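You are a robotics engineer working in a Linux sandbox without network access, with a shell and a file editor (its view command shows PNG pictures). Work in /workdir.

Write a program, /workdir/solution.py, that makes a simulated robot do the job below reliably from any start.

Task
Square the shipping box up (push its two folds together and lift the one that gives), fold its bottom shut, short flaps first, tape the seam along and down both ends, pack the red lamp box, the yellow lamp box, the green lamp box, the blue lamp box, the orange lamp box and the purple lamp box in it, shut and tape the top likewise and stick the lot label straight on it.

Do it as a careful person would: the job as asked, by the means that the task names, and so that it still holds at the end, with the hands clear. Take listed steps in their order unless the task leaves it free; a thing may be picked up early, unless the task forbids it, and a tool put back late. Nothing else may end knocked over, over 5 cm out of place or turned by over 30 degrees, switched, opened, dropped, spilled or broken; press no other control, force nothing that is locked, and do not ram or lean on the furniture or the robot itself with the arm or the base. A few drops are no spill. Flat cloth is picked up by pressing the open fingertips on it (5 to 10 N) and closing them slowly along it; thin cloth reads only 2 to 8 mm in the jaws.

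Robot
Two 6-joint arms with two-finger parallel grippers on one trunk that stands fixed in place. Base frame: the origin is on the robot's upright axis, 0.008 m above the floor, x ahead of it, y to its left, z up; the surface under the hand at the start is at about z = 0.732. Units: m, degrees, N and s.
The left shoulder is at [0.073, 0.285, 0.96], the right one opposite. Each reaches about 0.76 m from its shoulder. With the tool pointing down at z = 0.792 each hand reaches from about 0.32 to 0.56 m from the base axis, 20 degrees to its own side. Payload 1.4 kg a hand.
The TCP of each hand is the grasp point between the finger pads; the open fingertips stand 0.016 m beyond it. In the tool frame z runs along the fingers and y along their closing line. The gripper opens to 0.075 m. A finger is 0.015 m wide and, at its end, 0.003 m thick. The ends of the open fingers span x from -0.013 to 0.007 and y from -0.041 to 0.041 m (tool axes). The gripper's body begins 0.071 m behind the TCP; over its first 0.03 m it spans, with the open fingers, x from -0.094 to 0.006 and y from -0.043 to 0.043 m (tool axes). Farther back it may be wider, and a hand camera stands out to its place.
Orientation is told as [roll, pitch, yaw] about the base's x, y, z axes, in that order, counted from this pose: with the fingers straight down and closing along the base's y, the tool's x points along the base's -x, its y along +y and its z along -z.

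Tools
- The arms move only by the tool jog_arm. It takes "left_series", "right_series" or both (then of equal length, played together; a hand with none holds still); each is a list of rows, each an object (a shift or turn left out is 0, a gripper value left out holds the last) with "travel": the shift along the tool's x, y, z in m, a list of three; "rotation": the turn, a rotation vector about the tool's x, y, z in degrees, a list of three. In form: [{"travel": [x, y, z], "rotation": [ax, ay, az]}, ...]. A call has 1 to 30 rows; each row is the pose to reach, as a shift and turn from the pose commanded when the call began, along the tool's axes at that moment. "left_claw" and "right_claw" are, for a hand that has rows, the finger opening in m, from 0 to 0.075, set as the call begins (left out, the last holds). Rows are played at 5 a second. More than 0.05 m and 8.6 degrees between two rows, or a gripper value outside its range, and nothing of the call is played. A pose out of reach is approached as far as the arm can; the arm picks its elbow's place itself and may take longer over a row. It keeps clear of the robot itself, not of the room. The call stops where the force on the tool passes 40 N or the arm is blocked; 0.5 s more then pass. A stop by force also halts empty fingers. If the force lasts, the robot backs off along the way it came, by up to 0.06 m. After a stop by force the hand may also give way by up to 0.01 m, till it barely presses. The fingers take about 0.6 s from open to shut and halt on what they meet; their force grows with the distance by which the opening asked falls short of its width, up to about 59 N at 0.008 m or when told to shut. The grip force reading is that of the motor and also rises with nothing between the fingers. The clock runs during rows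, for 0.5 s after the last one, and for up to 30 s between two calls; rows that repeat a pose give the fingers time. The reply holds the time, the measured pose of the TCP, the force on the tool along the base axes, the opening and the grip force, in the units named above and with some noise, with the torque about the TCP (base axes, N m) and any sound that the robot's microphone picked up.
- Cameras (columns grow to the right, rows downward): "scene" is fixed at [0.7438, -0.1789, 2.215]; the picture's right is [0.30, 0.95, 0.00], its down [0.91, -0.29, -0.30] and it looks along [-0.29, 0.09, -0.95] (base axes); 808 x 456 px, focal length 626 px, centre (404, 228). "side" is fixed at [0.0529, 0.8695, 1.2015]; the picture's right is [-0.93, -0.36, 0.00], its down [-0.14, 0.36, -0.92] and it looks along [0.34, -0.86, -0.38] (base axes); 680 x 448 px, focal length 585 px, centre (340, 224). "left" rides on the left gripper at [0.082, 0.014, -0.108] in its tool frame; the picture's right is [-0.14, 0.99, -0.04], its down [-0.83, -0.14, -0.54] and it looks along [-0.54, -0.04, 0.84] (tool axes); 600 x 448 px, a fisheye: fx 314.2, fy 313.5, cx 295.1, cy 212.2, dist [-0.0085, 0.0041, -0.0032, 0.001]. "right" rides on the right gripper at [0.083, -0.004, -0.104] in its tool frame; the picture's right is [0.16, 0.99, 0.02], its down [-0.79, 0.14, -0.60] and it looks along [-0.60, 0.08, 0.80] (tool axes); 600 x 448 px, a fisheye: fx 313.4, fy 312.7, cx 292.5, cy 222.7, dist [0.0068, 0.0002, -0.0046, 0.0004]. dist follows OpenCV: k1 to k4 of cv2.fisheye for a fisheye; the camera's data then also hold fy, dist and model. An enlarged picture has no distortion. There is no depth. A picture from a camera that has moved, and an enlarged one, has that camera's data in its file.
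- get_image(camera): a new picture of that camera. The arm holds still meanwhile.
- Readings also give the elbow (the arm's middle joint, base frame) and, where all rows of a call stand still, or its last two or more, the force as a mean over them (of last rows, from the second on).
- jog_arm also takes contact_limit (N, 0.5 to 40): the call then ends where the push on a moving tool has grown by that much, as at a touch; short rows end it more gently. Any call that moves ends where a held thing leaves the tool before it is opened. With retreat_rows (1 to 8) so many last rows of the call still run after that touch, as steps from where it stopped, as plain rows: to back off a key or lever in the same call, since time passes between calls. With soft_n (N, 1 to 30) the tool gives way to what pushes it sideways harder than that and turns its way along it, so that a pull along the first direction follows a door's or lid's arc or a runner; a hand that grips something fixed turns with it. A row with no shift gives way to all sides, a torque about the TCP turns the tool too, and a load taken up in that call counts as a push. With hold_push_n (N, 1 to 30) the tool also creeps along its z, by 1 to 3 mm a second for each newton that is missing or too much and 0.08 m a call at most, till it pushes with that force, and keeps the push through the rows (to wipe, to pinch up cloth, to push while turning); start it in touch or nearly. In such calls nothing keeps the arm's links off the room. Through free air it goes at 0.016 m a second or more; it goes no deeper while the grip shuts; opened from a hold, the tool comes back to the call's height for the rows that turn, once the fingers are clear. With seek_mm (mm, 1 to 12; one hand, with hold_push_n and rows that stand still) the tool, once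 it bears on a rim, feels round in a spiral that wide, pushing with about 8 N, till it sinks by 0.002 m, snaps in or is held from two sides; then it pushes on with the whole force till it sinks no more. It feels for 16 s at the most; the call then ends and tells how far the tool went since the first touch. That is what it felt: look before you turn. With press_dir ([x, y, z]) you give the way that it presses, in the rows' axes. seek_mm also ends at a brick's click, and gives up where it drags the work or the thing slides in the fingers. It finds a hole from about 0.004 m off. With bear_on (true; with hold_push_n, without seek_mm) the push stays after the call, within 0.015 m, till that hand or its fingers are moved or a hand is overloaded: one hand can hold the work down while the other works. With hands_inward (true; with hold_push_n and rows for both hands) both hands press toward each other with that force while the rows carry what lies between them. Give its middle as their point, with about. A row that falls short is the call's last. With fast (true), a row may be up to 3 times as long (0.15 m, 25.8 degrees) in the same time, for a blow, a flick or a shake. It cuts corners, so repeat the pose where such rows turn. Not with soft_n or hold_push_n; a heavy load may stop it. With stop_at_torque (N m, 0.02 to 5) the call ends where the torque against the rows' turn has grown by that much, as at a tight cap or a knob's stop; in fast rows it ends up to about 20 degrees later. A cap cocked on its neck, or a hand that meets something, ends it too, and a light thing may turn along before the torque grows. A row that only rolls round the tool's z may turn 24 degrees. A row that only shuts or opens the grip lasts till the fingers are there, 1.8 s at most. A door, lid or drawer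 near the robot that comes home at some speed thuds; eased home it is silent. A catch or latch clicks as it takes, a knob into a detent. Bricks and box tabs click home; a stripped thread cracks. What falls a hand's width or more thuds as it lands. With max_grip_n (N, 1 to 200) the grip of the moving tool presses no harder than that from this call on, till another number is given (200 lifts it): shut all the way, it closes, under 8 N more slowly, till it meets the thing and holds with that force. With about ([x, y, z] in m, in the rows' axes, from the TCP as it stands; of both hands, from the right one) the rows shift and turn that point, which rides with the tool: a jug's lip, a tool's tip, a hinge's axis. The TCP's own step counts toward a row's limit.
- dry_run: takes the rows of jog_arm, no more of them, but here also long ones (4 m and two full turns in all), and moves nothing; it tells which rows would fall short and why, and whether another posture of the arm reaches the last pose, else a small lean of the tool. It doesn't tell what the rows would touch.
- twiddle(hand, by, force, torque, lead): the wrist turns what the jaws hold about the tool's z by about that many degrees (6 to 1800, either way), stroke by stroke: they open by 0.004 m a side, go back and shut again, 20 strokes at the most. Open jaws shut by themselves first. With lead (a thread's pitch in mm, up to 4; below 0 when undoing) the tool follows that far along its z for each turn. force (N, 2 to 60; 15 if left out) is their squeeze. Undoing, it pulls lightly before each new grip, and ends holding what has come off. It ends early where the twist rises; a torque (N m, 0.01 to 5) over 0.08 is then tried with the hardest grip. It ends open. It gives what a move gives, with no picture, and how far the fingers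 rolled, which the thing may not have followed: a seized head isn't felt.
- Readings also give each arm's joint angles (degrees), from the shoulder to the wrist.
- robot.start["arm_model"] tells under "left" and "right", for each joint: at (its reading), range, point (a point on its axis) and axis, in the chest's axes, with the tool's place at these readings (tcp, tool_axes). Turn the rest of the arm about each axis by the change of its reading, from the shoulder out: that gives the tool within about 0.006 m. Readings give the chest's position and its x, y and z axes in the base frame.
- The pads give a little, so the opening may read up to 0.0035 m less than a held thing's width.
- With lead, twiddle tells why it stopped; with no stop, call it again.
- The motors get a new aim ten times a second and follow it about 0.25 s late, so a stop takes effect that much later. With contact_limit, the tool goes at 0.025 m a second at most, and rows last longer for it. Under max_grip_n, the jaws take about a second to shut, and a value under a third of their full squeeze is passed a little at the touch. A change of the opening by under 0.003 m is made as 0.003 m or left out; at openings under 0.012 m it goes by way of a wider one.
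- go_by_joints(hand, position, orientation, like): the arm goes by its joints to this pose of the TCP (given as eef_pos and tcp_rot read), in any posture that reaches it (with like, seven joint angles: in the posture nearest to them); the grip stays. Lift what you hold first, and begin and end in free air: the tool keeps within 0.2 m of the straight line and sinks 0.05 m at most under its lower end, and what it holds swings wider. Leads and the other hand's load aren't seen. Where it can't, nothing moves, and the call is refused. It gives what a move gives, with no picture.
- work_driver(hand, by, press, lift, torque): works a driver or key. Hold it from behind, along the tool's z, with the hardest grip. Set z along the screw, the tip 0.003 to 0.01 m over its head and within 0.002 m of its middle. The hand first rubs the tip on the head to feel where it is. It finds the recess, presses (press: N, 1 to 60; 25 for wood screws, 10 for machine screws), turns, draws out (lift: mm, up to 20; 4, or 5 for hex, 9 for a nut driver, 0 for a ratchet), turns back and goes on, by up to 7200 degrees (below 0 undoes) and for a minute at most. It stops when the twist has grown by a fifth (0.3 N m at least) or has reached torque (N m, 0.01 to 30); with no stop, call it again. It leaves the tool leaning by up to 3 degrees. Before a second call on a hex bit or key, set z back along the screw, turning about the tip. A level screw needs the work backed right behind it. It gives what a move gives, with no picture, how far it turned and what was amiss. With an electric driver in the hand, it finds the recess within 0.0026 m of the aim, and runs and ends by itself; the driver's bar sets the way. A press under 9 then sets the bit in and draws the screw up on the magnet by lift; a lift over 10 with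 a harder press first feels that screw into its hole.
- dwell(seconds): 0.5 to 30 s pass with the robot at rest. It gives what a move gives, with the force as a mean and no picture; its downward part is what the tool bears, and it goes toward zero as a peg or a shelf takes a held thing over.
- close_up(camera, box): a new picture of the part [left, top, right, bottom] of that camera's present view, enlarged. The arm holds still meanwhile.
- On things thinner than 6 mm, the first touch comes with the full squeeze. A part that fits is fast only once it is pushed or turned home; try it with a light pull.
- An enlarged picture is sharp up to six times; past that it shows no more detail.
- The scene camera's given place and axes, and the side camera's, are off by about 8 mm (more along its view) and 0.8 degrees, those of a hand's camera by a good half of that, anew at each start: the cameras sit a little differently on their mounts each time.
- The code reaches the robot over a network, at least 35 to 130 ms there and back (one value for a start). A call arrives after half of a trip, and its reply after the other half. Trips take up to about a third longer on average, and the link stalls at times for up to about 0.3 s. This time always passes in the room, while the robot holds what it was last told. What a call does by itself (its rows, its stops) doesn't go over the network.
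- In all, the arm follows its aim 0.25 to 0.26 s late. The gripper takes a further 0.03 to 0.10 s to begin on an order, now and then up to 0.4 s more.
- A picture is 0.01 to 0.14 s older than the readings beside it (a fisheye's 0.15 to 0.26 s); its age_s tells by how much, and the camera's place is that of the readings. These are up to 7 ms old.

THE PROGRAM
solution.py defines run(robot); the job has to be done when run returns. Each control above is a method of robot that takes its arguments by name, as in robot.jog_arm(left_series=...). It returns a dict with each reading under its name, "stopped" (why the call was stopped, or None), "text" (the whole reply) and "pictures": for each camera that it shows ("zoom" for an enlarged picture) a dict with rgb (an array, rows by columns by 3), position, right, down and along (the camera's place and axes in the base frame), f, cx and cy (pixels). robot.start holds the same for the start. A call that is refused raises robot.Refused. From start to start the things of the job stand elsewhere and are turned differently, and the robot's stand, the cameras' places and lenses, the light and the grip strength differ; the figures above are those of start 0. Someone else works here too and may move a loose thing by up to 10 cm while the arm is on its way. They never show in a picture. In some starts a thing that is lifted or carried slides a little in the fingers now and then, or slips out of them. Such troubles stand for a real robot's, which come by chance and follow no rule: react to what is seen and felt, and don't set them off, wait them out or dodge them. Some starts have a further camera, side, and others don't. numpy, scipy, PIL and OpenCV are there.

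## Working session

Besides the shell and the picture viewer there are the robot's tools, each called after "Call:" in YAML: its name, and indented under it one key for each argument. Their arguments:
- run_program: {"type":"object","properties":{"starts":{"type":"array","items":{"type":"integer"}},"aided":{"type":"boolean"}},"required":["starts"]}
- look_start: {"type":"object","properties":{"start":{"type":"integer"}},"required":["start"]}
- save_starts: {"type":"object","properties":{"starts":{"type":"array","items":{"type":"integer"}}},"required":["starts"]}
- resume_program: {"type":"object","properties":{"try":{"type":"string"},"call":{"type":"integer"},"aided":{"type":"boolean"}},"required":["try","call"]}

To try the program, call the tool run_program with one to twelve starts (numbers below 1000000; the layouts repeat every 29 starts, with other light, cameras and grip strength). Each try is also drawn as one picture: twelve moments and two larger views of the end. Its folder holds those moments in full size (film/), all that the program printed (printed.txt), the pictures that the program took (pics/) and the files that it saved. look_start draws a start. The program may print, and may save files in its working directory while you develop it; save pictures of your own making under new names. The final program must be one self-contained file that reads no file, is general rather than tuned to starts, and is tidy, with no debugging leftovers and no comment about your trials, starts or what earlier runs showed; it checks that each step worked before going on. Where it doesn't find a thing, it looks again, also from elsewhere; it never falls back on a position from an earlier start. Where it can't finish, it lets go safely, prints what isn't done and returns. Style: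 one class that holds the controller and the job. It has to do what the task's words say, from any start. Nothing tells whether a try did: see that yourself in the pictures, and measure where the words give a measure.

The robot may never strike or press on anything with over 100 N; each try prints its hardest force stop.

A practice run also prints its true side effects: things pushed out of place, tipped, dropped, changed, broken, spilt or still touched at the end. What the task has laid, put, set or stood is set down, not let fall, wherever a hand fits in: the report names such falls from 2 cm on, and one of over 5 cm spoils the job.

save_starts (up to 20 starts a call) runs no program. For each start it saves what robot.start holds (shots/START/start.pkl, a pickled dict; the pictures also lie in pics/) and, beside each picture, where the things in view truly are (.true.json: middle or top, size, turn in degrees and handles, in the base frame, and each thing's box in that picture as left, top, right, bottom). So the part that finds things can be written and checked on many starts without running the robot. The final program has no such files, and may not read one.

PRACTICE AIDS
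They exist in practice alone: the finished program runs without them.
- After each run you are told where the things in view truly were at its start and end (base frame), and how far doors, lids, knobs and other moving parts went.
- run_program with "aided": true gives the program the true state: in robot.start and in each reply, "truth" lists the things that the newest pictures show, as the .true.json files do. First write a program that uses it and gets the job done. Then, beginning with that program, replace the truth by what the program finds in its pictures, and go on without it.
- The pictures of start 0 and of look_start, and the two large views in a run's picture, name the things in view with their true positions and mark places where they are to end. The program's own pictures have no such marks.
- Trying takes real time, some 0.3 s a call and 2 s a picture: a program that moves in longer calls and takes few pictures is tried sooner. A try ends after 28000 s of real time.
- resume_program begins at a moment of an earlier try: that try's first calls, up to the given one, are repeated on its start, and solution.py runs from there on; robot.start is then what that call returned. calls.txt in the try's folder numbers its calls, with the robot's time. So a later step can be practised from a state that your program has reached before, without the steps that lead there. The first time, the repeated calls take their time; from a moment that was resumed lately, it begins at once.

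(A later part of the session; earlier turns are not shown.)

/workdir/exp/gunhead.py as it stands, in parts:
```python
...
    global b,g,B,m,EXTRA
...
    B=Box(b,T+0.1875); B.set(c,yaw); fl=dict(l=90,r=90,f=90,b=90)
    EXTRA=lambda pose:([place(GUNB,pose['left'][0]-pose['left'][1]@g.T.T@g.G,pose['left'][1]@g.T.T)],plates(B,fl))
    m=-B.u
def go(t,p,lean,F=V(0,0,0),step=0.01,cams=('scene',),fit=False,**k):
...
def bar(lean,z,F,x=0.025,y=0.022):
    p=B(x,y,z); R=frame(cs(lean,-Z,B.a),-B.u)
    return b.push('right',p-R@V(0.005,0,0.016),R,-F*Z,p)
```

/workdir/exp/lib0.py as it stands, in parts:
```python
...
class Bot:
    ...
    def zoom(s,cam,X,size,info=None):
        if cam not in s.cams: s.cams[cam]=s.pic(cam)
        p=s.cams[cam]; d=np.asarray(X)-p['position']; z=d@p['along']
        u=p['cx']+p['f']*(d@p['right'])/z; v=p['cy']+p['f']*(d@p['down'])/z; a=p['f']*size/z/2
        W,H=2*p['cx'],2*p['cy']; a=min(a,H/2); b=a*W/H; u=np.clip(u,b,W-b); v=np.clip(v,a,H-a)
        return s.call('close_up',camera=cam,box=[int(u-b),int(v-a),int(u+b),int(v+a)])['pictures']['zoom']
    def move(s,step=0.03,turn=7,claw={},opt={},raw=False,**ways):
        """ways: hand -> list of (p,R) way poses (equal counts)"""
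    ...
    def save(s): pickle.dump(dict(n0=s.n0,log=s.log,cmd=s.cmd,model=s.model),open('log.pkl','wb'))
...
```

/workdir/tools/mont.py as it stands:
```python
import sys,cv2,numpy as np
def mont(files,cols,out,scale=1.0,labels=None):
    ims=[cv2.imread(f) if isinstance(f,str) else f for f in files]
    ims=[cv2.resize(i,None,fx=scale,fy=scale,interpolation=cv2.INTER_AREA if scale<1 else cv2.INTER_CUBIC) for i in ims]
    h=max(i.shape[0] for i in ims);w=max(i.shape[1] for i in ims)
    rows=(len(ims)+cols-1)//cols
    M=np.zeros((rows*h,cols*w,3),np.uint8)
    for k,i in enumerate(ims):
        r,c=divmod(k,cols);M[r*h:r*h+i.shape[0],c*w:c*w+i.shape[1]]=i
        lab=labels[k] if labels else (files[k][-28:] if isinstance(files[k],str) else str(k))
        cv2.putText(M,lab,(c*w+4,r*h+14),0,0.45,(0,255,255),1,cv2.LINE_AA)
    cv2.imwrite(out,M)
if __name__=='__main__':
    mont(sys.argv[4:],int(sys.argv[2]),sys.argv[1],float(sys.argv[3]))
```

```bash
cd /workdir && cat exp/gunhead.py; echo ------; cat exp/e37.py; echo ------; cat exp/e39.py; echo ------; cat exp/e40.py; echo -----; cat tools/mk.py; cat tools/dry.py
```

```text
def setup(robot,c=(0.413,0.065),yaw=-70):
    global b,g,B,m,EXTRA
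    b=Bot(robot); g=Gun(b,32,V(0.0077,-0.0103,0.0117)); T=0.733; g.T=rv(V(2.2,-4.8,-5.8))@g.T@rv(Z*180)
    B=Box(b,T+0.1875); B.set(c,yaw); fl=dict(l=90,r=90,f=90,b=90)
    EXTRA=lambda pose:([place(GUNB,pose['left'][0]-pose['left'][1]@g.T.T@g.G,pose['left'][1]@g.T.T)],plates(B,fl))
    m=-B.u
def go(t,p,lean,F=V(0,0,0),step=0.01,cams=('scene',),fit=False,**k):
    b.move(left=g.cmd(p,gunR(m,lean),F),step=step,turn=4,**k); r,Rg=g.now(); tx=b.r['text']
    for c in cams: b.zoom(c,p,0.2)
    tr=b.truth.get('blue tape gun'); tr=guntruth(tr,Rg) if tr else (r,Rg)
    P(b.n,t,'roller',B.loc(r),'true',B.loc(tr[0]),np.round(B.M@tov(tr[1]@gunR(m,lean).T),1),'F',(B.M@b.r['left_ft_force']).round(1),[l for l in tx.split('\n') if 'sound' in l.lower() or 'heard' in l.lower()])
    if cams: short(b)
    if fit: gunfit(g)
    b.save(); t=b.truth.get('shipping box inside')
    if t and b.robot.__class__.__name__!='Fake':
        if np.linalg.norm(V(*t['top'])[:2]-B.c[:2])>0.025: raise SystemError('moved')
        B.set(t['top'],t['yaw'])
def bar(lean,z,F,x=0.025,y=0.022):
    p=B(x,y,z); R=frame(cs(lean,-Z,B.a),-B.u)
    return b.push('right',p-R@V(0.005,0,0.016),R,-F*Z,p)
------
def setup(robot,c=(0.413,0.065),yaw=-70):
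    global b,g,B,m,EXTRA
    b=Bot(robot); g=Gun(b,32,V(0.0077,-0.0103,0.0117)); T=0.733; g.T=rv(V(2.2,-3.1,-5.3))@g.T@rv(Z*180)
    B=Box(b,T+0.1875); B.set(c,yaw); fl=dict(l=90,r=90,f=90,b=90)
    EXTRA=lambda pose:([place(GUNB,pose['left'][0]-pose['left'][1]@g.T.T@g.G,pose['left'][1]@g.T.T)],plates(B,fl))
    m=-B.u
def go(t,p,lean,F=V(0,0,0),step=0.01,cams=('scene',),fit=False,**k):
    b.move(left=g.cmd(p,gunR(m,lean),F),step=step,turn=4,**k); r,Rg=g.now(); tx=b.r['text']
    for c in cams: b.zoom(c,p,0.2)
    tr=b.truth.get('blue tape gun'); tr=guntruth(tr,Rg) if tr else (r,Rg)
    P(b.n,t,'roller',B.loc(r),'true',B.loc(tr[0]),np.round(B.M@tov(tr[1]@gunR(m,lean).T),1),'F',(B.M@b.r['left_ft_force']).round(1),[l for l in tx.split('\n') if 'sound' in l.lower() or 'heard' in l.lower()])
    if cams: short(b)
    if fit: gunfit(g)
    b.save(); t=b.truth.get('shipping box inside')
    if t and b.robot.__class__.__name__!='Fake':
        if np.linalg.norm(V(*t['top'])[:2]-B.c[:2])>0.025: raise SystemError('moved')
        B.set(t['top'],t['yaw'])
def bar(lean,z,F,x=0.025,y=0.022):
    p=B(x,y,z); R=frame(cs(lean,-Z,B.a),-B.u)
    return b.push('right',p-R@V(0.005,0,0.016),R,-F*Z,p)
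def run(robot):
    setup(robot)
    b.move(right=bar(80,0.002,17,0.02),claw={'right':0.005})
    go('down',B(0.155,0,-0.05),14,cams=(),fit=True)
    go('touch',B(0.132,0,-0.05),14,3.5*m)
    go('up',B(0.132,0,-0.02),14,3.5*m,cams=())
    go('up',B(0.131,0,0.005),14,3.5*m)
    go('up',B(0.118,0,0.024),12,2*m)
    go('over',B(0.095,0,0.021),11,-2*Z+m)
    go('over',B(0.09,0,0.017),9,-11*Z)
    b.move(right=[bar(80,0.002,0,0.02),bar(80,0.018,0,0.01),bar(85,0.015,0,0.01,-0.1),bar(85,-0.06,0,0.02,-0.1)],step=0.015)
    go('alone',B(0.085,0,0.017),12,-11*Z,cams=('scene','side'))
    go('roll',B(0.06,0,0.017),22,-11*Z)
    go('roll',B(0.02,0,0.017),28,-11*Z,cams=('scene','side'))
------
def setup(robot,c=(0.413,0.065),yaw=-70):
    global b,g,B,m,EXTRA
    b=Bot(robot); g=Gun(b,32,V(0.0077,-0.0103,0.0117)); T=0.733; g.T=rv(V(2.2,-4.8,-5.8))@g.T@rv(Z*180)
    B=Box(b,T+0.1875); B.set(c,yaw); fl=dict(l=90,r=90,f=90,b=90)
    EXTRA=lambda pose:([place(GUNB,pose['left'][0]-pose['left'][1]@g.T.T@g.G,pose['left'][1]@g.T.T)],plates(B,fl))
    m=-B.u
def go(t,p,lean,F=V(0,0,0),step=0.01,cams=('scene',),fit=False,**k):
    b.move(left=g.cmd(p,gunR(m,lean),F),step=step,turn=4,**k); r,Rg=g.now(); tx=b.r['text']
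    for c in cams: b.zoom(c,p,0.2)
    tr=b.truth.get('blue tape gun'); tr=guntruth(tr,Rg) if tr else (r,Rg)
    P(b.n,t,'roller',B.loc(r),'true',B.loc(tr[0]),np.round(B.M@tov(tr[1]@gunR(m,lean).T),1),'F',(B.M@b.r['left_ft_force']).round(1),[l for l in tx.split('\n') if 'sound' in l.lower() or 'heard' in l.lower()])
    if cams: short(b)
    if fit: gunfit(g)
    b.save(); t=b.truth.get('shipping box inside')
    if t and b.robot.__class__.__name__!='Fake':
        if np.linalg.norm(V(*t['top'])[:2]-B.c[:2])>0.025: raise SystemError('moved')
        B.set(t['top'],t['yaw'])
def bar(lean,z,F,x=0.025,y=0.022):
    p=B(x,y,z); R=frame(cs(lean,-Z,B.a),-B.u)
    return b.push('right',p-R@V(0.005,0,0.016),R,-F*Z,p)
def run(robot):
    setup(robot,(0.409,0.064)); b.cmd['right']=b.pose('right'); P(b.pose('right')[0],b.q('right'))
    go('alone',B(0.08,0,0.018),18,-6*Z,cams=('scene','side'))
    go('roll',B(0.06,0,0.018),22,-8*Z)
    go('roll',B(0.02,0,0.018),28,-8*Z,cams=('scene','side'))
    go('roll',B(-0.04,0,0.018),28,-8*Z)
    go('roll',B(-0.09,0,0.018),28,-8*Z,cams=('scene','side'))
------
def setup(robot,c=(0.413,0.065),yaw=-70):
    global b,g,B,m,EXTRA
    b=Bot(robot); g=Gun(b,32,V(0.0077,-0.0103,0.0117)); T=0.733; g.T=rv(V(2.2,-4.8,-5.8))@g.T@rv(Z*180)
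    B=Box(b,T+0.1875); B.set(c,yaw); fl=dict(l=90,r=90,f=90,b=90)
    EXTRA=lambda pose:([place(GUNB,pose['left'][0]-pose['left'][1]@g.T.T@g.G,pose['left'][1]@g.T.T)],plates(B,fl))
    m=-B.u
def go(t,p,lean,F=V(0,0,0),step=0.01,cams=('scene',),fit=False,**k):
    b.move(left=g.cmd(p,gunR(m,lean),F),step=step,turn=4,**k); r,Rg=g.now(); tx=b.r['text']
    for c in cams: b.zoom(c,p,0.2)
    tr=b.truth.get('blue tape gun'); tr=guntruth(tr,Rg) if tr else (r,Rg)
    P(b.n,t,'roller',B.loc(r),'true',B.loc(tr[0]),np.round(B.M@tov(tr[1]@gunR(m,lean).T),1),'F',(B.M@b.r['left_ft_force']).round(1),[l for l in tx.split('\n') if 'sound' in l.lower() or 'heard' in l.lower()])
    if cams: short(b)
    if fit: gunfit(g)
    b.save(); t=b.truth.get('shipping box inside')
    if t and b.robot.__class__.__name__!='Fake':
        if np.linalg.norm(V(*t['top'])[:2]-B.c[:2])>0.025: raise SystemError('moved')
        B.set(t['top'],t['yaw'])
def bar(lean,z,F,x=0.025,y=0.022):
    p=B(x,y,z); R=frame(cs(lean,-Z,B.a),-B.u)
    return b.push('right',p-R@V(0.005,0,0.016),R,-F*Z,p)
def run(robot):
    setup(robot,(0.409,0.064)); S=('side',)
    go('fit',B(-0.09,0,0.018),42,-6*Z,cams=S,fit=True)
    b.move(right=[bar(70,0.04,0,0.02,-0.08),bar(60,0.03,0,0.01,0),bar(60,0.002,0,0.01,0),bar(60,0.002,14,0.01,0)],step=0.015)
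    go('roll',B(-0.108,0,0.018),45,-4*Z,cams=S)
    go('edge',B(-0.124,0,0.012),52,-2*Z-2*m,cams=S)
    go('wall',B(-0.131,0,-0.005),55,-3*m,cams=S)
    go('wall',B(-0.131,0,-0.03),55,-3.5*m,cams=S)
    go('wall',B(-0.131,0,-0.055),55,-3.5*m,cams=S)
    go('tilt',B(-0.135,0,-0.055),45,-1*m,cams=S)
    go('tilt',B(-0.14,0,-0.055),35,cams=S)
    go('tilt',B(-0.145,0,-0.06),25,cams=S)
    go('off',B(-0.18,0,-0.06),25,cams=())
    go('off',B(-0.18,0.06,0.03),25,cams=S)
    b.move(right=[bar(60,0.002,0,0.01,0),bar(60,0.06,0,0.01,0)])
    R=frame(cs(25,-Z,-B.u+0.6*B.a),-B.a); b.move(right=jway(b,'right',B(0.19,-0.03,0.05),rv(Z*0)@frame(unit(-B.u*0.8+B.a*0.5-Z*1.3),np.cross(Z,-B.u*0.8+B.a*0.5)))); b.pic('right'); b.zoom('side',B(-0.11,0,-0.03),0.2); b.save()
-----
import sys,pickle,glob,numpy as np
src=open('/workdir/exp/lib0.py').read()
if len(sys.argv)>2:
    d=glob.glob(f'/workdir/runs/{sys.argv[2]}*')[0]; D=pickle.load(open(d+'/log.pkl','rb'))
    n0=D.get('n0',0); n=int(sys.argv[3]) if len(sys.argv)>3 else n0+len(D['log'])
    cmd=D['log'][n-n0-1][3]
    src+=f"\nMODEL={D['model']!r}\nCMD={ {h:(np.asarray(c[0]).tolist(),c[1].tolist()) for h,c in cmd.items()}!r}\n"
    src+=f"""_B=Bot
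class Bot(_B):
    def __init__(s,robot):
        _B.__init__(s,robot,MODEL); s.n=s.n0={n}
        s.cmd={{h:(np.array(c[0]),np.array(c[1])) for h,c in CMD.items()}}
"""
    r=[x[2] for x in D['log'][:n-n0] if 'left_eef_pos' in x[2]][-1]; src+=f"WID={ {h:r[h+'_gripper_width'] for h in cmd}!r}\n"
    print(d,n)
open('/workdir/solution.py','w').write(src+open(f'/workdir/exp/{sys.argv[1]}.py').read()+'''
_run=run
def run(robot):
    try: _run(robot)
    except Exception as e: import traceback; P('ABORT',traceback.format_exc()[-300:])
''')
"""dry.py start [every]: runs solution.py against a kinematic stand-in; prints gaps, draws view/a.png"""
import sys,os,runpy,numpy as np,cv2; sys.path[:0]=['/workdir/tools','/workdir/exp']
from lib0 import *; import truth as T, draw
s=int(sys.argv[1]); S=T.start(s); tr=T.truth(s); S['truth']=list(tr.values())
os.makedirs('/tmp/dry',exist_ok=True); os.chdir('/tmp/dry')
G=runpy.run_path('/workdir/solution.py')
A={h:Arm(S['arm_model'][h]) for h in('left','right')}
lamps=[(V(*t['centre']),rv(Z*t['yaw']),V(*t['size'])/2) for n,t in tr.items() if 'lamp' in n]
class Fake:
    Refused=RuntimeError
    def __init__(s):
        s.pose={h:(V(*S[h+'_eef_pos']),rpy(*S[h+'_tcp_rot'])) for h in A}; s.w={h:.075 for h in A}; s.n=0; s.fr=[]
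        if 'CMD' in G: s.pose={h:(np.array(c[0]),np.array(c[1])) for h,c in G['CMD'].items()}
        s.w.update(G.get('WID',{})); s.start=s.rep()
    def rep(s):
        r=dict(S); r['stopped']=None; r['text']=''
        for h in A: r[h+'_eef_pos']=s.pose[h][0]; r[h+'_tcp_rot']=torpy(s.pose[h][1]); r[h+'_gripper_width']=s.w[h]; r[h+'_joint angles']=np.insert(A[h].ik(*s.pose[h])[0],2,0)
        r['pictures']=dict(S['pictures'],zoom=S['pictures']['scene']); return r
    def jog_arm(s,**k):
        s.n+=1; P0=dict(s.pose); N=max(len(k.get(h+'_series',[])) for h in A); worst=np.full(6,999.); ex=G['run'].__globals__.get('EXTRA',lambda pose:([],[]))
        for h in A: s.w[h]=k.get(h+'_claw',s.w[h])
        for i in range(N):
            for h in A:
                if h+'_series' in k: x=k[h+'_series'][i]; s.pose[h]=(P0[h][0]+P0[h][1]@x['travel'],P0[h][1]@rv(x['rotation']))
            Q={h:A[h].ik(*s.pose[h]) for h in A}; B=[arm_balls(A[h],Q[h][0],s.w[h]) for h in A]; B[0]=np.vstack([B[0]]+ex(s.pose)[0])
            worst=np.minimum(worst,[gap(*B)*1000,min(boxgap(np.vstack(B),*l) for l in lamps)*1000,Q['left'][1],Q['right'][1]]+[min([boxgap(x[np.linalg.norm(x[:,:3]-s.pose[h][0],axis=1)>0.035],*l) for l in ex(s.pose)[1]]+[.999])*1000 for x,h in zip(B,A)])
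        print(s.n,'arms %.0f lamps %.0f margin %.0f %.0f box %.0f %.0f'%tuple(worst),Q['left'][0].round(),Q['right'][0].round())
        s.fr.append((s.n,B,dict(s.pose)))
        return s.rep()
    def go_by_joints(s,hand,position,orientation,like=None): s.n+=1; s.pose[hand]=(V(*position),rpy(*orientation)); return s.rep()
    def __getattr__(s,n):
        def f(**k): s.n+=1; return s.rep()
        return f
G['run'].__globals__['KP']=np.full(6,float(os.environ.get('KP',0))) if os.environ.get('KP') else KP
F=Fake(); G['run'](F)
if len(sys.argv)>2:
    ex=G['run'].__globals__.get('EXTRA',lambda pose:([],[])); ims=[]
    for n,B,pose in F.fr:
        if str(n) in sys.argv[2].split(','):
            e,bx=ex(pose); ims.append(np.vstack([draw.view(B+e,lamps+bx,az,el,txt=str(n)) for az,el in[(0,89),(10,15)]]))
    cv2.imwrite('/workdir/view/a.png',np.hstack(ims))
```

```bash
cd /workdir; cat runs/062*/out.txt | cut -c1-220; ls runs/062*/pics; cat tools/last.sh; tools/last.sh 4 0.6 >/dev/null
```

```text
148 fit roller [-0.0928 -0.0021  0.0142] true [-0.0985  0.0126  0.0204] [3.  1.9 0.4] F [1.9 0.3 3.4] []
  [148] [0.337, 0.038, 0.864] -70.0 90 th [87.6] bb=90.3 fb=90.3 ft=2.1 lb=90.0 rb=90.0
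151 roll roller [-0.1255 -0.0115 -0.0052] true [-0.1289 -0.0132 -0.0118] [-4.   4.1  0.5] F [ 0.9 -1.3 -3.8] []
  [151] [0.34, 0.038, 0.864] -70.0 90 th [92.4, 87.6] bb=90.3 fb=90.3 lb=90.0 rb=90.0
153 edge roller [-0.1215 -0.0139  0.0026] true [-0.1261 -0.0136 -0.0042] [-3.1  1.7 -1.1] F [ 1.1  0.8 -3. ] []
  [153] [0.34, 0.038, 0.864] -70.0 90 th [92.4, 87.6] bb=90.3 fb=90.3 lb=90.0 rb=90.0
155 wall roller [-0.1187 -0.0112  0.0033] true [-0.1229 -0.0109 -0.0047] [ 0.1  0.2 -3.4] F [ 0.8  0.  -2.7] []
  [155] [0.34, 0.038, 0.864] -70.0 90 th [92.4, 87.6] bb=90.3 fb=90.3 lb=90.0 rb=90.0
157 wall roller [-0.119  -0.0116 -0.0207] true [-0.123  -0.0108 -0.0291] [ 0.   0.3 -3. ] F [-0.6  0.6 -6.5] []
  [157] [0.34, 0.038, 0.864] -70.0 90 th [92.4, 87.6] bb=90.3 fb=90.3 lb=90.0 rb=90.0
159 wall roller [-0.1179 -0.0117 -0.0438] true [-0.1216 -0.011  -0.051 ] [ 0.1 -0.4 -3.4] F [-2.   0.5 -2.6] []
  [159] [0.34, 0.038, 0.864] -70.0 90 th [92.4, 87.6] bb=90.3 fb=90.3 lb=90.0 rb=90.0
161 tilt roller [-0.1307 -0.0043 -0.0532] true [-0.1354 -0.001  -0.0581] [ 0.   0.3 -1. ] F [-1.4 -0.6 -5.3] []
  [161] [0.34, 0.038, 0.864] -70.0 90 th [92.4, 87.6] bb=90.3 fb=90.3 lb=90.0 rb=90.0
163 tilt roller [-0.1434 -0.0022 -0.0592] true [-0.1482  0.0027 -0.0644] [-0.   1.   0.2] F [-3.2 -0.6 -7. ] []
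  [163] [0.34, 0.038, 0.864] -70.0 90 th [92.4, 87.6] bb=90.3 fb=90.3 lb=90.0 rb=90.0
165 tilt roller [-0.1504 -0.0036 -0.0652] true [-0.155  -0.0014 -0.07  ] [-1.   0.8  1.3] F [-2.7 -0.1 -6.3] []
  [165] [0.34, 0.038, 0.864] -70.0 90 th [92.4, 87.6] bb=90.3 fb=90.3 lb=90.0 rb=90.0
166 off roller [-0.1845 -0.0002 -0.0623] true [-0.1903  0.0056 -0.0659] [0.  0.7 0.9] F [-0.5  0.2 -5.5] ['heard: snap']
168 off roller [-0.1825  0.0584  0.0272] true [-0.1918  0.0637  0.0229] [-0.2  1.   1.7] F [-0.  -0.3 -5.3] []
  [168] [0.34, 0.038, 0.864] -70.0 90 th [92.4, 87.6] bb=90.3 fb=90.3 lb=90.0 rb=90.0
183_zoom.json
183_zoom.png
185_side.json
185_side.png
186_zoom.json
186_zoom.png
190_zoom.json
190_zoom.png
192_zoom.json
192_zoom.png
194_zoom.json
194_zoom.png
196_zoom.json
196_zoom.png
198_zoom.json
198_zoom.png
200_zoom.json
200_zoom.png
202_zoom.json
202_zoom.png
204_zoom.json
204_zoom.png
207_zoom.json
207_zoom.png
211_right.json
211_right.png
212_zoom.json
212_zoom.png
#!/bin/bash
# usage: last.sh cols scale [pattern] [count]
cd /workdir; d=$(ls -d runs/* | tail -1); echo $d; cat $d/out.txt 2>/dev/null | cut -c1-250 | head -${LINES_MAX:-60}
python3 tools/mont.py view/a.png ${1:-3} ${2:-0.8} $(ls -v $d/pics/*${3}*.png | grep -v /000_ | tail -${4:-99})
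```

View /workdir/view/a.png

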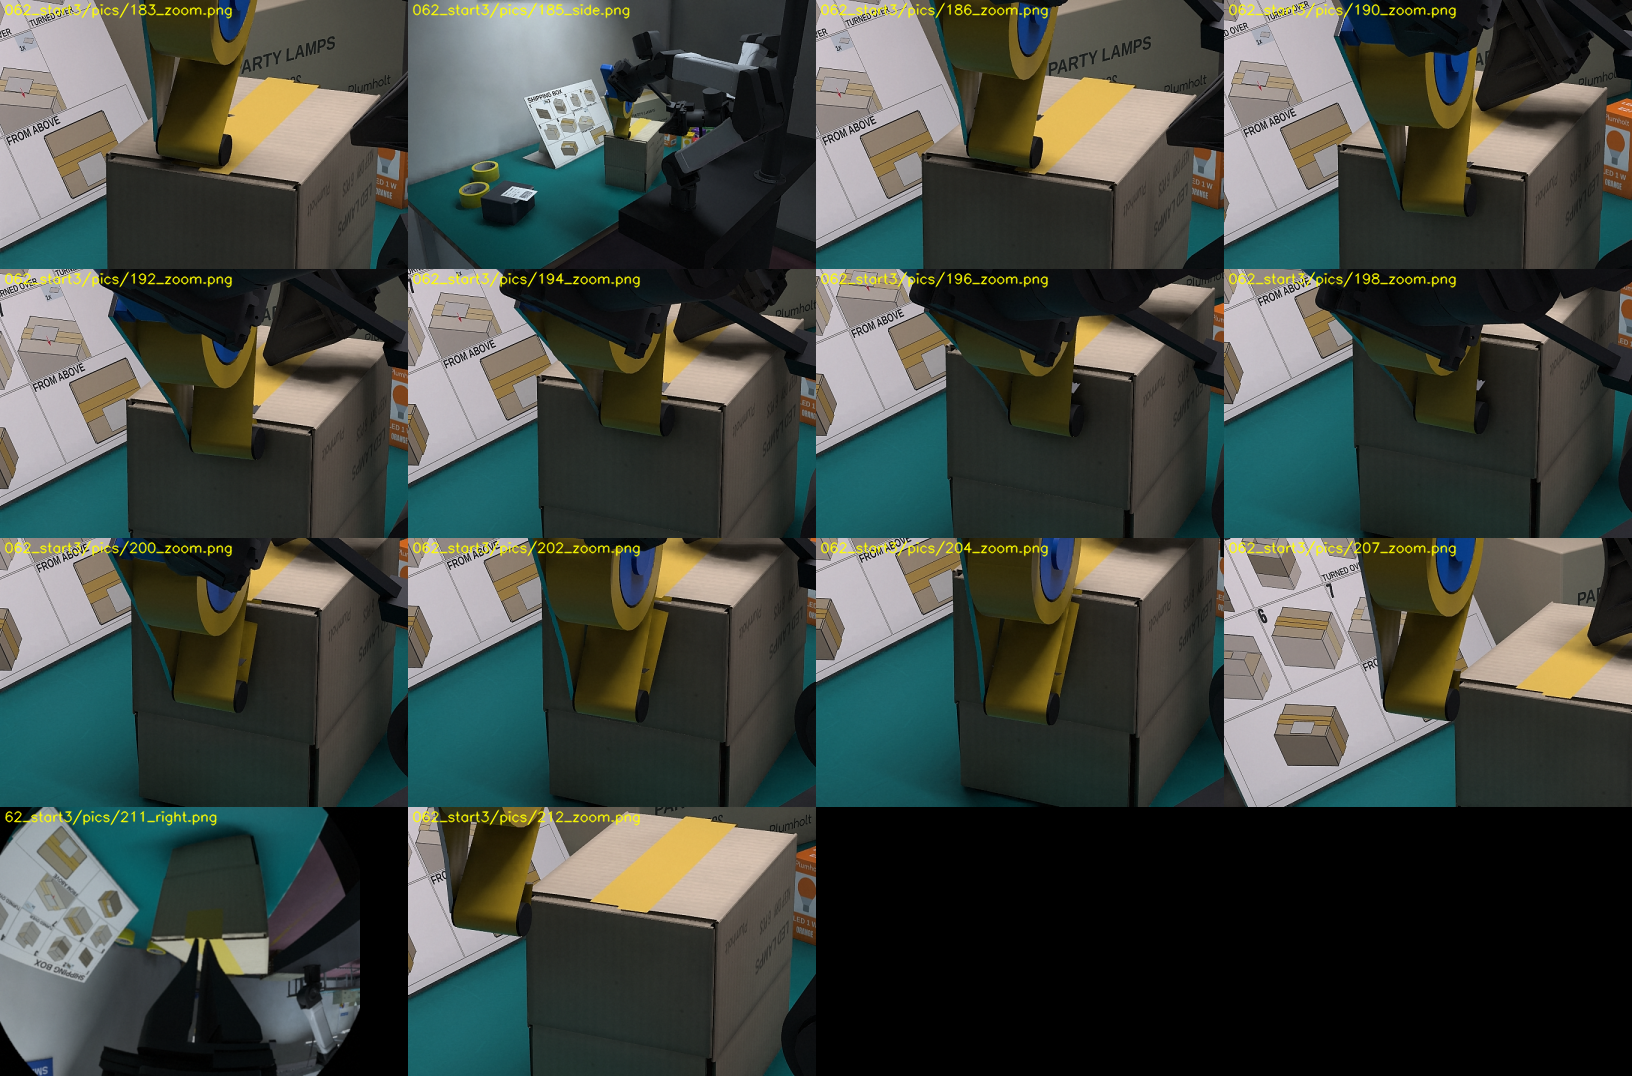

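```bash
cd /workdir && cat exp/gunhead.py > exp/e41.py && cat >> exp/e41.py <<'E'
def run(robot):
    setup(robot,(0.409,0.064)); S=('side',)
    go('fit',B(-0.09,0,0.018),42,-6*Z,cams=S,fit=True)
    b.move(right=[bar(70,0.04,0,0.02,-0.08),bar(60,0.03,0,0.01,0),bar(60,0.002,0,0.01,0),bar(60,0.002,17,0.01,0)],step=0.015)
    go('roll',B(-0.10,0,0.019),45,-1*Z,cams=())
    go('edge',B(-0.118,0,0.014),50,-1*Z-1*m,cams=())
    go('wall',B(-0.122,0,-0.008),52,-1*m,cams=S)
    go('wall',B(-0.122,0,-0.012),52,-5*m,cams=S)
    go('wall',B(-0.122,0,-0.03),52,-5*m,cams=())
    go('wall',B(-0.122,0,-0.055),52,-5*m,cams=S)
    go('tilt',B(-0.135,0,-0.055),45,cams=S)
    go('off',B(-0.15,0,-0.055),45,cams=S)
    go('off',B(-0.17,0,-0.055),45,cams=S)
    go('tilt',B(-0.17,0,-0.06),25,cams=S)
    go('off',B(-0.18,0.06,0.03),25,cams=S)
    b.zoom('side',B(-0.11,0,-0.03),0.2); b.save()
E
python3 tools/mk.py e41 061 145 && python3 tools/dry.py 3 | head -30
```

```text
/workdir/runs/061_start3 145
1 arms 76 lamps 220 margin 40 33 box -18 76 [ 11. -43. 135.  31.  96.  42.] [ 75.  13. 142. -55. 145.   8.]
3 arms 42 lamps 150 margin 40 34 box -18 -24 [ 11. -43. 135.  31.  96.  42.] [ 54.  23. 118.  11. 115.  18.]
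4 arms 82 lamps 150 margin 39 57 box -14 -18 [  3. -47. 136.  22.  86.  44.] [ 54.  23. 118.  11. 115.  18.]
5 arms 96 lamps 150 margin 33 57 box 28 -18 [-12. -51. 142.  19.  69.  42.] [ 54.  23. 118.  11. 115.  18.]
6 arms 102 lamps 150 margin 26 57 box 13 -18 [-17. -53. 149.  13.  63.  43.] [ 54.  23. 118.  11. 115.  18.]
8 arms 76 lamps 150 margin 25 57 box 17 -18 [-16. -53. 150.  12.  58.  45.] [ 54.  23. 118.  11. 115.  18.]
10 arms 74 lamps 150 margin 21 57 box 4 -18 [-16. -53. 154.   8.  58.  45.] [ 54.  23. 118.  11. 115.  18.]
11 arms 73 lamps 150 margin 15 57 box -17 -18 [-16. -53. 160.   2.  58.  45.] [ 54.  23. 118.  11. 115.  18.]
13 arms 87 lamps 150 margin 17 57 box -22 -18 [-11. -53. 153.  10.  72.  38.] [ 54.  23. 118.  11. 115.  18.]
15 arms 120 lamps 150 margin 22 57 box 6 -18 [-18. -53. 153.  12.  66.  35.] [ 54.  23. 118.  11. 115.  18.]
17 arms 131 lamps 150 margin 22 57 box 22 -18 [-27. -52. 153.  14.  58.  30.] [ 54.  23. 118.  11. 115.  18.]
19 arms 110 lamps 150 margin 24 57 box 18 -18 [ 10. -45. 140.  23. 101.  32.] [ 54.  23. 118.  11. 115.  18.]
21 arms 116 lamps 150 margin 38 57 box 20 -18 [ -1. -29. 113.  33.  92.  26.] [ 54.  23. 118.  11. 115.  18.]
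```

Call:
resume_program:
  try: "061_start3"
  call: 145
  aided: true

```text
start 3: the program ran to its end; ended at 266 s after 24 calls; force stops 0; side effects: small carton back bottom is still touched; small carton front bottom is still touched; sc gun is still touched; picture: runs/063_start3/film.png
truly, at the start (base frame, m): shipping box middle [0.472, 0.069, 0.735], turned -88.0 degrees; red lamp box middle [0.316, -0.224, 0.777], turned 42.0 degrees; shipping box inside top [0.423, 0.068, 0.811], turned -88.0 degrees; yellow lamp box middle [0.383, -0.257, 0.777], turned -160.0 degrees; green lamp box middle [0.384, -0.418, 0.777], turned -133.0 degrees; blue lamp box middle [0.371, -0.509, 0.777], turned 38.0 degrees; orange lamp box middle [0.493, -0.281, 0.777], turned 177.0 degrees; purple lamp box middle [0.378, -0.332, 0.777], turned -2.0 degrees; lot label middle [0.499, 0.501, 0.808], turned -67.0 degrees; shipping box front bottom flap middle [0.379, 0.066, 0.735], turned to 0.0 degrees (shut 90.0, open 0.0); shipping box back bottom flap middle [0.383, -0.083, 0.744], turned to 0.0 degrees (shut 90.0, open 0.0); shipping box left bottom flap middle [0.382, 0.102, 0.741], turned to 0.0 degrees (shut 90.0, open 0.0); shipping box back wall middle [0.477, -0.081, 0.744], turned to 178.0 degrees (shut 90.0, open 0.0); shipping box left wall middle [0.471, 0.104, 0.741], turned to 2.0 degrees (shut 90.0, open 0.0); shipping box back top flap middle [0.57, -0.078, 0.744], turned to 0.0 degrees (shut 90.0, open 0.0); shipping box left top flap middle [0.561, 0.107, 0.741], turned to 0.0 degrees (shut 90.0, open 0.0)
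truly, at the end (base frame, m): shipping box middle [0.339, 0.038, 0.864], turned -70.0 degrees; red lamp box middle [0.316, -0.224, 0.777], turned 42.0 degrees; shipping box inside top [0.412, 0.065, 0.914], turned -70.0 degrees; yellow lamp box middle [0.383, -0.257, 0.777], turned -160.0 degrees; green lamp box middle [0.384, -0.418, 0.777], turned -133.0 degrees; blue lamp box middle [0.371, -0.509, 0.777], turned 38.0 degrees; orange lamp box middle [0.493, -0.281, 0.777], turned 177.0 degrees; purple lamp box middle [0.378, -0.332, 0.777], turned -2.0 degrees; lot label middle [0.499, 0.501, 0.808], turned -67.0 degrees; shipping box front bottom flap middle [0.375, 0.051, 0.92], turned to 90.3 degrees (shut 90.0, open 0.0); shipping box back bottom flap middle [0.45, 0.072, 0.92], turned to 90.3 degrees (shut 90.0, open 0.0); shipping box right bottom flap middle [0.439, -0.007, 0.916], turned to 90.0 degrees (shut 90.0, open 0.0); blue tape gun middle [0.402, 0.28, 1.087], turned -70.0 degrees; shipping box left bottom flap middle [0.386, 0.131, 0.916], turned to 90.0 degrees (shut 90.0, open 0.0); shipping box back wall middle [0.486, 0.085, 0.864], turned to 92.4 degrees (shut 90.0, open 0.0); shipping box right wall middle [0.451, -0.043, 0.864], turned to 87.6 degrees (shut 90.0, open 0.0)
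truly, parts that move: shipping box front bottom flap turns from 90 (shut) to 0 (open) degrees: 0 at the start, 0 to 90.3 on the way, 90.3 at the end; shipping box back bottom flap turns from 90 (shut) to 0 (open) degrees: 0 at the start, 0 to 90.3 on the way, 90.3 at the end; shipping box left bottom flap turns from 90 (shut) to 0 (open) degrees: 0 at the start, 0 to 90 on the way, 90 at the end; shipping box back wall turns from 90 (shut) to 0 (open) degrees: 178 at the start, 92.4 to 178 on the way, 92.4 at the end; shipping box left wall turns from 90 (shut) to 0 (open) degrees: 2 at the start, 2 to 87.6 on the way, 87.6 at the end; shipping box back top flap turns from 90 (shut) to 0 (open) degrees: 0 at the start, 0 to 0 on the way, 0 at the end; shipping box left top flap turns from 90 (shut) to 0 (open) degrees: 0 at the start, 0 to 0 on the way, 0 at the end; shipping box right bottom flap turns from 90 (shut) to 0 (open) degrees: 90 at the start, 90 to 90 on the way, 90 at the end
```

```bash
cd /workdir && tools/last.sh 4 0.6 zoom | grep -v '^  \['
```

```text
runs/063_start3
148 fit roller [-0.0919 -0.0031  0.0144] true [-0.0969  0.0125  0.0209] [2.9 1.3 0.8] F [3.  0.7 5. ] []
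150 roll roller [-0.1012  0.0051  0.0236] true [-0.1031  0.005   0.021 ] [ 0.9  0.5 -0.7] F [ 1.6 -1.5 -5.4] []
151 edge roller [-0.1182 -0.0031  0.0103] true [-0.1218 -0.0033  0.0055] [-1.   1.5 -1.3] F [ 0.7  0.6 -3.1] []
153 wall roller [-0.1195 -0.0038 -0.0059] true [-0.1242 -0.0035 -0.0121] [ 0.   1.8 -1.9] F [ 0.9  1.4 -1.8] []
155 wall roller [-0.1145 -0.0051 -0.0039] true [-0.1223 -0.0038 -0.0117] [ 1.1  1.3 -2.9] F [-4.   1.2 -1.8] []
156 wall roller [-0.1144 -0.004  -0.021 ] true [-0.1222 -0.0028 -0.0293] [ 1.   1.6 -2.8] F [-2.9  0.5 -2.1] []
158 wall roller [-0.1148 -0.0041 -0.0454] true [-0.1222 -0.0028 -0.0543] [ 1.   1.6 -2.8] F [-2.7 -0.2 -2.4] []
160 tilt roller [-0.1382 -0.0006 -0.0575] true [-0.1466  0.0023 -0.0643] [-0.   2.4 -0.8] F [-0.3 -2.3 -5.8] []
162 off roller [-0.1527  0.0011 -0.057 ] true [-0.1602  0.0042 -0.0643] [ 0.1  2.4 -0.3] F [ 0.7 -0.6 -4.5] []
164 off roller [-0.1732  0.0016 -0.0591] true [-0.1841  0.0059 -0.0671] [ 1.   3.2 -1.1] F [ 2.  -1.2 -4.8] ['heard: snap']
166 tilt roller [-0.1739 -0.0031 -0.0643] true [-0.18    0.0018 -0.069 ] [-0.1  0.8 -0.6] F [-2.2 -1.3 -7.3] []
168 off roller [-0.1825  0.0588  0.0267] true [-0.1926  0.064   0.0227] [-0.   1.3  0.1] F [-0.3 -1.9 -5.2] []
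```

View /workdir/view/a.png

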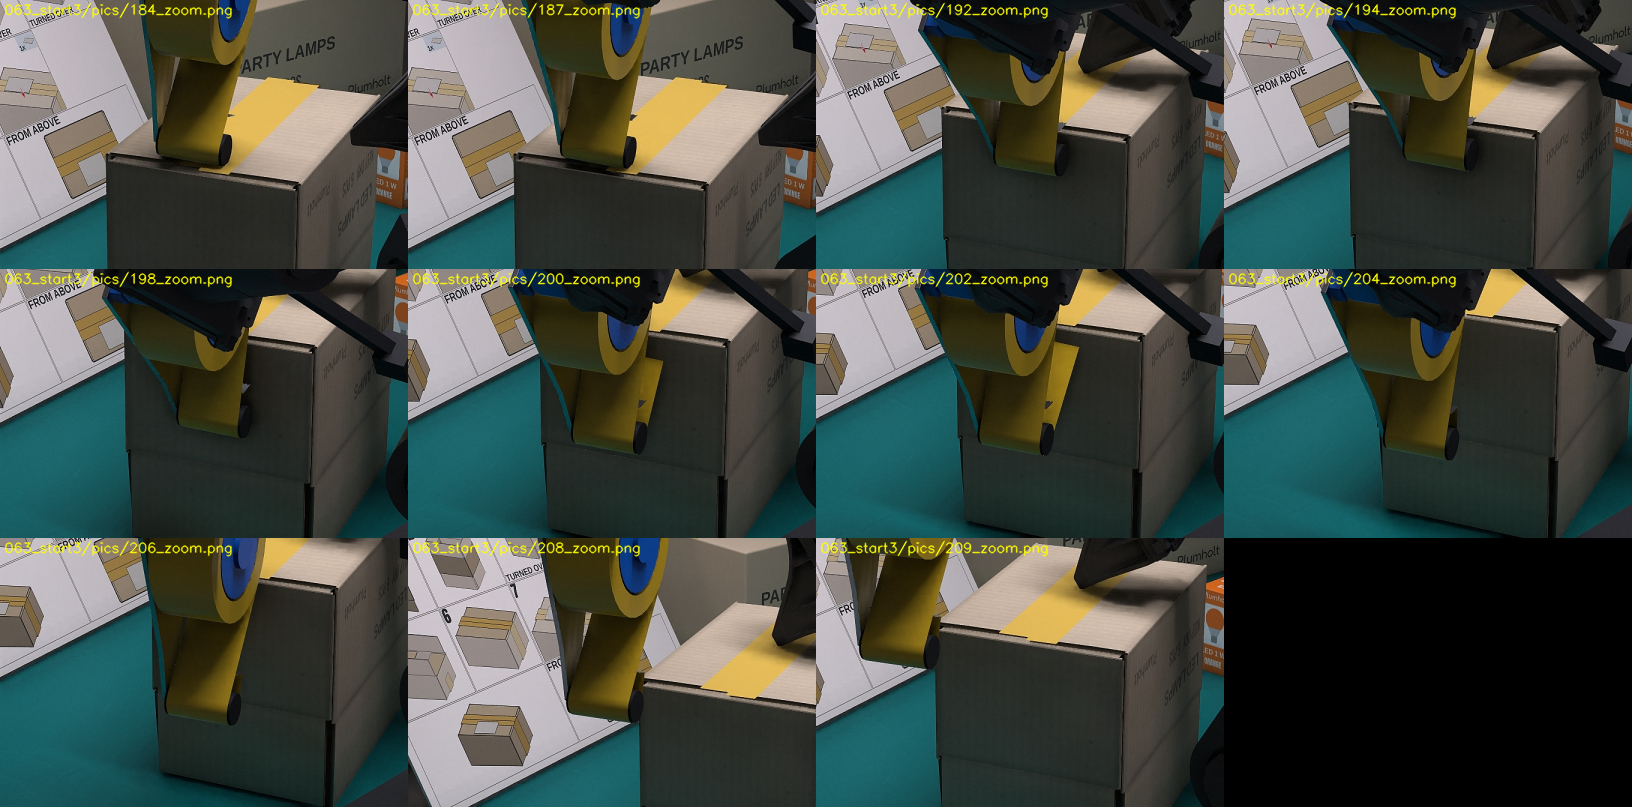

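```bash
cd /workdir; grep -h -v '^  \[' runs/057*/out.txt runs/061*/out.txt | cut -c1-200; cat exp/gunhead.py > exp/e42.py && cat >> exp/e42.py <<'E'
def run(robot):
    setup(robot,(0.412,0.065)); S=('side',)
    go('fit',B(-0.15,0,-0.04),50,cams=S,fit=True)
    for lean in (52,66,80):
        go('near',B(-0.135,0,-0.045),lean,cams=())
        go('wall',B(-0.12,0,-0.045),lean,-5*m,cams=())
        go('wall',B(-0.12,0,-0.02),lean,-5*m,cams=())
        go('off',B(-0.15,0.02,-0.02),lean-15,cams=S)
E
python3 tools/mk.py e42 063 && python3 tools/dry.py 3 | head -30
```

```text
116 down roller [ 0.1498 -0.0016 -0.051 ] true [ 0.1484  0.0095 -0.054 ] [3.  0.1 1.1] F [-3.9  0.1 -5.8] []
119 touch roller [ 0.1323  0.016  -0.0571] true [ 0.1369  0.0144 -0.058 ] [ 2.1 -0.7  1. ] F [16.5  4.6 -3.5] []
120 up roller [ 0.131   0.0157 -0.0187] true [ 0.1356  0.0143 -0.0184] [ 1.2 -1.5  2.8] F [ 1.2  1.2 -6.7] []
122 up roller [0.1248 0.0077 0.0103] true [0.1295 0.0041 0.0099] [ 0.2 -0.7  1. ] F [ 5.1  0.7 -0.4] ['heard: rip']
!! gun out of reach [ 52.  48.  14.  88. 135.  59.] -7.089850403661058
!! out of reach left 1 2 [ 52.  46.  15.  88. 139.  58.] -0.1
124 up roller [0.0942 0.0024 0.0246] true [0.0993 0.0024 0.0222] [0.8 1.8 0.6] F [-3.5 -0.9 -3.9] []
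126 over roller [0.0841 0.0044 0.0223] true [0.0863 0.0024 0.0223] [ 1.1  1.6 -0.4] F [3.1 0.6 0.9] []
128 over roller [ 0.0793 -0.0011  0.0178] true [0.0828 0.0036 0.0181] [ 0.8  1.2 -2.7] F [-3.7 -0.9  5.3] ['heard: rip']
!!!! SHORT ['right hand out of reach, approached as far as the arm can: row 9 (row 9: the arm would meet the other arm; short by 0.009 m and 2.0 degrees)']
!!!! SHORT ['left hand out of reach, approached as far as the arm can: row 1 (row 1: the arm would meet the other arm; short by 0.009 m and 1.0 degrees)']
133 alone roller [ 0.0791 -0.0009  0.0181] true [0.0839 0.0008 0.0179] [ 0.1  3.7 -0.4] F [-1.9 -0.4  6.9] []
!!!! SHORT ['left hand out of reach, approached as far as the arm can: row 1 (row 1: the arm would meet the other arm; short by 0.01 m and 1.0 degrees)']
135 roll roller [0.0791 0.0023 0.0181] true [0.084  0.004  0.0179] [ 0.1 13.7 -0.4] F [-2.4 -0.2  5.1] []
!!!! SHORT ['left hand out of reach, approached as far as the arm can: row 1 (row 1: the arm would meet the other arm; short by 0.009 m and 1.0 degrees)']
138 roll roller [0.0791 0.0023 0.0181] true [0.084  0.004  0.0179] [ 0.1 19.7 -0.3] F [-1.9 -1.4  6.2] []
[0.2893 0.057  0.9465] [ 75.5  13.3 141.7 -54.7 144.9   8.3]
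135 alone roller [ 0.0763 -0.0022  0.0202] true [0.0779 0.0039 0.0194] [ 2.  -0.  -1.2] F [2.9 0.1 6.6] ['heard: rip']
137 roll roller [ 0.0668 -0.0022  0.0191] true [0.0697 0.0026 0.0196] [ 1.1 -1.5  1.4] F [3.6 1.8 5.5] []
140 roll roller [ 0.0222 -0.0018  0.0165] true [0.0253 0.0052 0.0199] [ 1.9 -0.7 -0.2] F [2.  1.1 4.8] ['heard: rip']
142 roll roller [-0.0391 -0.0015  0.0153] true [-0.0364  0.0083  0.0203] [ 2.  -0.6  0.4] F [ 3.  -1.1  6.4] ['heard: rip, rip']
145 roll roller [-0.0905 -0.0023  0.0141] true [-0.0892  0.0123  0.0205] [ 3.  -0.2 -0.7] F [2.1 0.6 4.7] ['heard: rip']
/workdir/runs/063_start3 169
1 arms 135 lamps 150 margin 21 57 box 17 -15 [-26. -51. 154.  11.  56.  35.] [ 54.  23. 118.  11. 115.  18.]
3 arms 122 lamps 150 margin 18 57 box 1 -15 [-23. -52. 157.   6.  59.  39.] [ 54.  23. 118.  11. 115.  18.]
4 arms 74 lamps 150 margin 18 57 box -17 -15 [-16. -52. 157.   3.  59.  46.] [ 54.  23. 118.  11. 115.  18.]
5 arms 73 lamps 150 margin 20 57 box -2 -15 [-16. -52. 152.   9.  59.  46.] [ 54.  23. 118.  11. 115.  18.]
6 arms 88 lamps 150 margin 27 57 box 5 -15 [ -6. -43. 137.  19.  81.  33.] [ 54.  23. 118.  11. 115.  18.]
8 arms 125 lamps 150 margin 6 57 box 4 -15 [-41. -42. 169. -16.  36.  45.] [ 54.  23. 118.  11. 115.  18.]
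9 arms 81 lamps 150 margin 5 57 box -25 -15 [-34. -44. 170. -17.  37.  51.] [ 54.  23. 118.  11. 115.  18.]
10 arms 78 lamps 150 margin 6 57 box -16 -15 [-34. -49. 165.  -7.  37.  51.] [ 54.  23. 118.  11. 115.  18.]
11 arms 88 lamps 150 margin 13 57 box -6 -15 [-27. -45. 148.   9.  56.  36.] [ 54.  23. 118.  11. 115.  18.]
13 arms 125 lamps 150 margin 2 57 box 6 -15 [-50. -10. 173. -47.  21.  50.] [ 54.  23. 118.  11. 115.  18.]
14 arms 93 lamps 150 margin 2 57 box -21 -15 [-44. -14. 173. -40.  22.  51.] [ 54.  23. 118.  11. 115.  18.]
15 arms 86 lamps 150 margin 2 57 box -22 -15 [-44. -25. 173. -35.  23.  57.] [ 54.  23. 118.  11. 115.  18.]
16 arms 94 lamps 150 margin 4 57 box -16 -15 [-42. -37. 160. -10.  35.  43.] [ 54.  23. 118.  11. 115.  18.]
```

Call:
resume_program:
  try: "063_start3"
  call: 169
  aided: true

```text
start 3: the program ran to its end; ended at 289 s after 18 calls; force stops 0; side effects: small carton back bottom is still touched; small carton front bottom is still touched; sc gun is still touched; picture: runs/064_start3/film.png
truly, at the start (base frame, m): shipping box middle [0.472, 0.069, 0.735], turned -88.0 degrees; red lamp box middle [0.316, -0.224, 0.777], turned 42.0 degrees; shipping box inside top [0.423, 0.068, 0.811], turned -88.0 degrees; yellow lamp box middle [0.383, -0.257, 0.777], turned -160.0 degrees; green lamp box middle [0.384, -0.418, 0.777], turned -133.0 degrees; blue lamp box middle [0.371, -0.509, 0.777], turned 38.0 degrees; orange lamp box middle [0.493, -0.281, 0.777], turned 177.0 degrees; purple lamp box middle [0.378, -0.332, 0.777], turned -2.0 degrees; lot label middle [0.499, 0.501, 0.808], turned -67.0 degrees; shipping box front bottom flap middle [0.379, 0.066, 0.735], turned to 0.0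 degrees (shut 90.0, open 0.0); shipping box back bottom flap middle [0.383, -0.083, 0.744], turned to 0.0 degrees (shut 90.0, open 0.0); shipping box left bottom flap middle [0.382, 0.102, 0.741], turned to 0.0 degrees (shut 90.0, open 0.0); shipping box back wall middle [0.477, -0.081, 0.744], turned to 178.0 degrees (shut 90.0, open 0.0); shipping box left wall middle [0.471, 0.104, 0.741], turned to 2.0 degrees (shut 90.0, open 0.0); shipping box back top flap middle [0.57, -0.078, 0.744], turned to 0.0 degrees (shut 90.0, open 0.0); shipping box left top flap middle [0.561, 0.107, 0.741], turned to 0.0 degrees (shut 90.0, open 0.0)
truly, at the end (base frame, m): shipping box middle [0.34, 0.038, 0.864], turned -70.0 degrees; red lamp box middle [0.316, -0.224, 0.777], turned 42.0 degrees; shipping box inside top [0.412, 0.064, 0.914], turned -70.0 degrees; yellow lamp box middle [0.383, -0.257, 0.777], turned -160.0 degrees; green lamp box middle [0.384, -0.418, 0.777], turned -133.0 degrees; blue lamp box middle [0.371, -0.509, 0.777], turned 38.0 degrees; orange lamp box middle [0.493, -0.281, 0.777], turned 177.0 degrees; purple lamp box middle [0.378, -0.332, 0.777], turned -2.0 degrees; lot label middle [0.499, 0.501, 0.808], turned -67.0 degrees; shipping box front bottom flap middle [0.376, 0.051, 0.92], turned to 90.3 degrees (shut 90.0, open 0.0); shipping box back bottom flap middle [0.451, 0.072, 0.92], turned to 90.3 degrees (shut 90.0, open 0.0); shipping box right bottom flap middle [0.44, -0.007, 0.916], turned to 90.0 degrees (shut 90.0, open 0.0); blue tape gun middle [0.341, 0.309, 0.998], turned -72.0 degrees; shipping box left bottom flap middle [0.387, 0.13, 0.916], turned to 90.0 degrees (shut 90.0, open 0.0); shipping box back wall middle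 [0.486, 0.085, 0.864], turned to 92.4 degrees (shut 90.0, open 0.0); shipping box right wall middle [0.452, -0.044, 0.864], turned to 87.6 degrees (shut 90.0, open 0.0)
truly, parts that move: shipping box front bottom flap turns from 90 (shut) to 0 (open) degrees: 0 at the start, 0 to 90.3 on the way, 90.3 at the end; shipping box back bottom flap turns from 90 (shut) to 0 (open) degrees: 0 at the start, 0 to 90.3 on the way, 90.3 at the end; shipping box left bottom flap turns from 90 (shut) to 0 (open) degrees: 0 at the start, 0 to 90 on the way, 90 at the end; shipping box back wall turns from 90 (shut) to 0 (open) degrees: 178 at the start, 92.4 to 178 on the way, 92.4 at the end; shipping box left wall turns from 90 (shut) to 0 (open) degrees: 2 at the start, 2 to 87.6 on the way, 87.6 at the end; shipping box back top flap turns from 90 (shut) to 0 (open) degrees: 0 at the start, 0 to 0 on the way, 0 at the end; shipping box left top flap turns from 90 (shut) to 0 (open) degrees: 0 at the start, 0 to 0 on the way, 0 at the end; shipping box right bottom flap turns from 90 (shut) to 0 (open) degrees: 90 at the start, 90 to 90 on the way, 90 at the end
```

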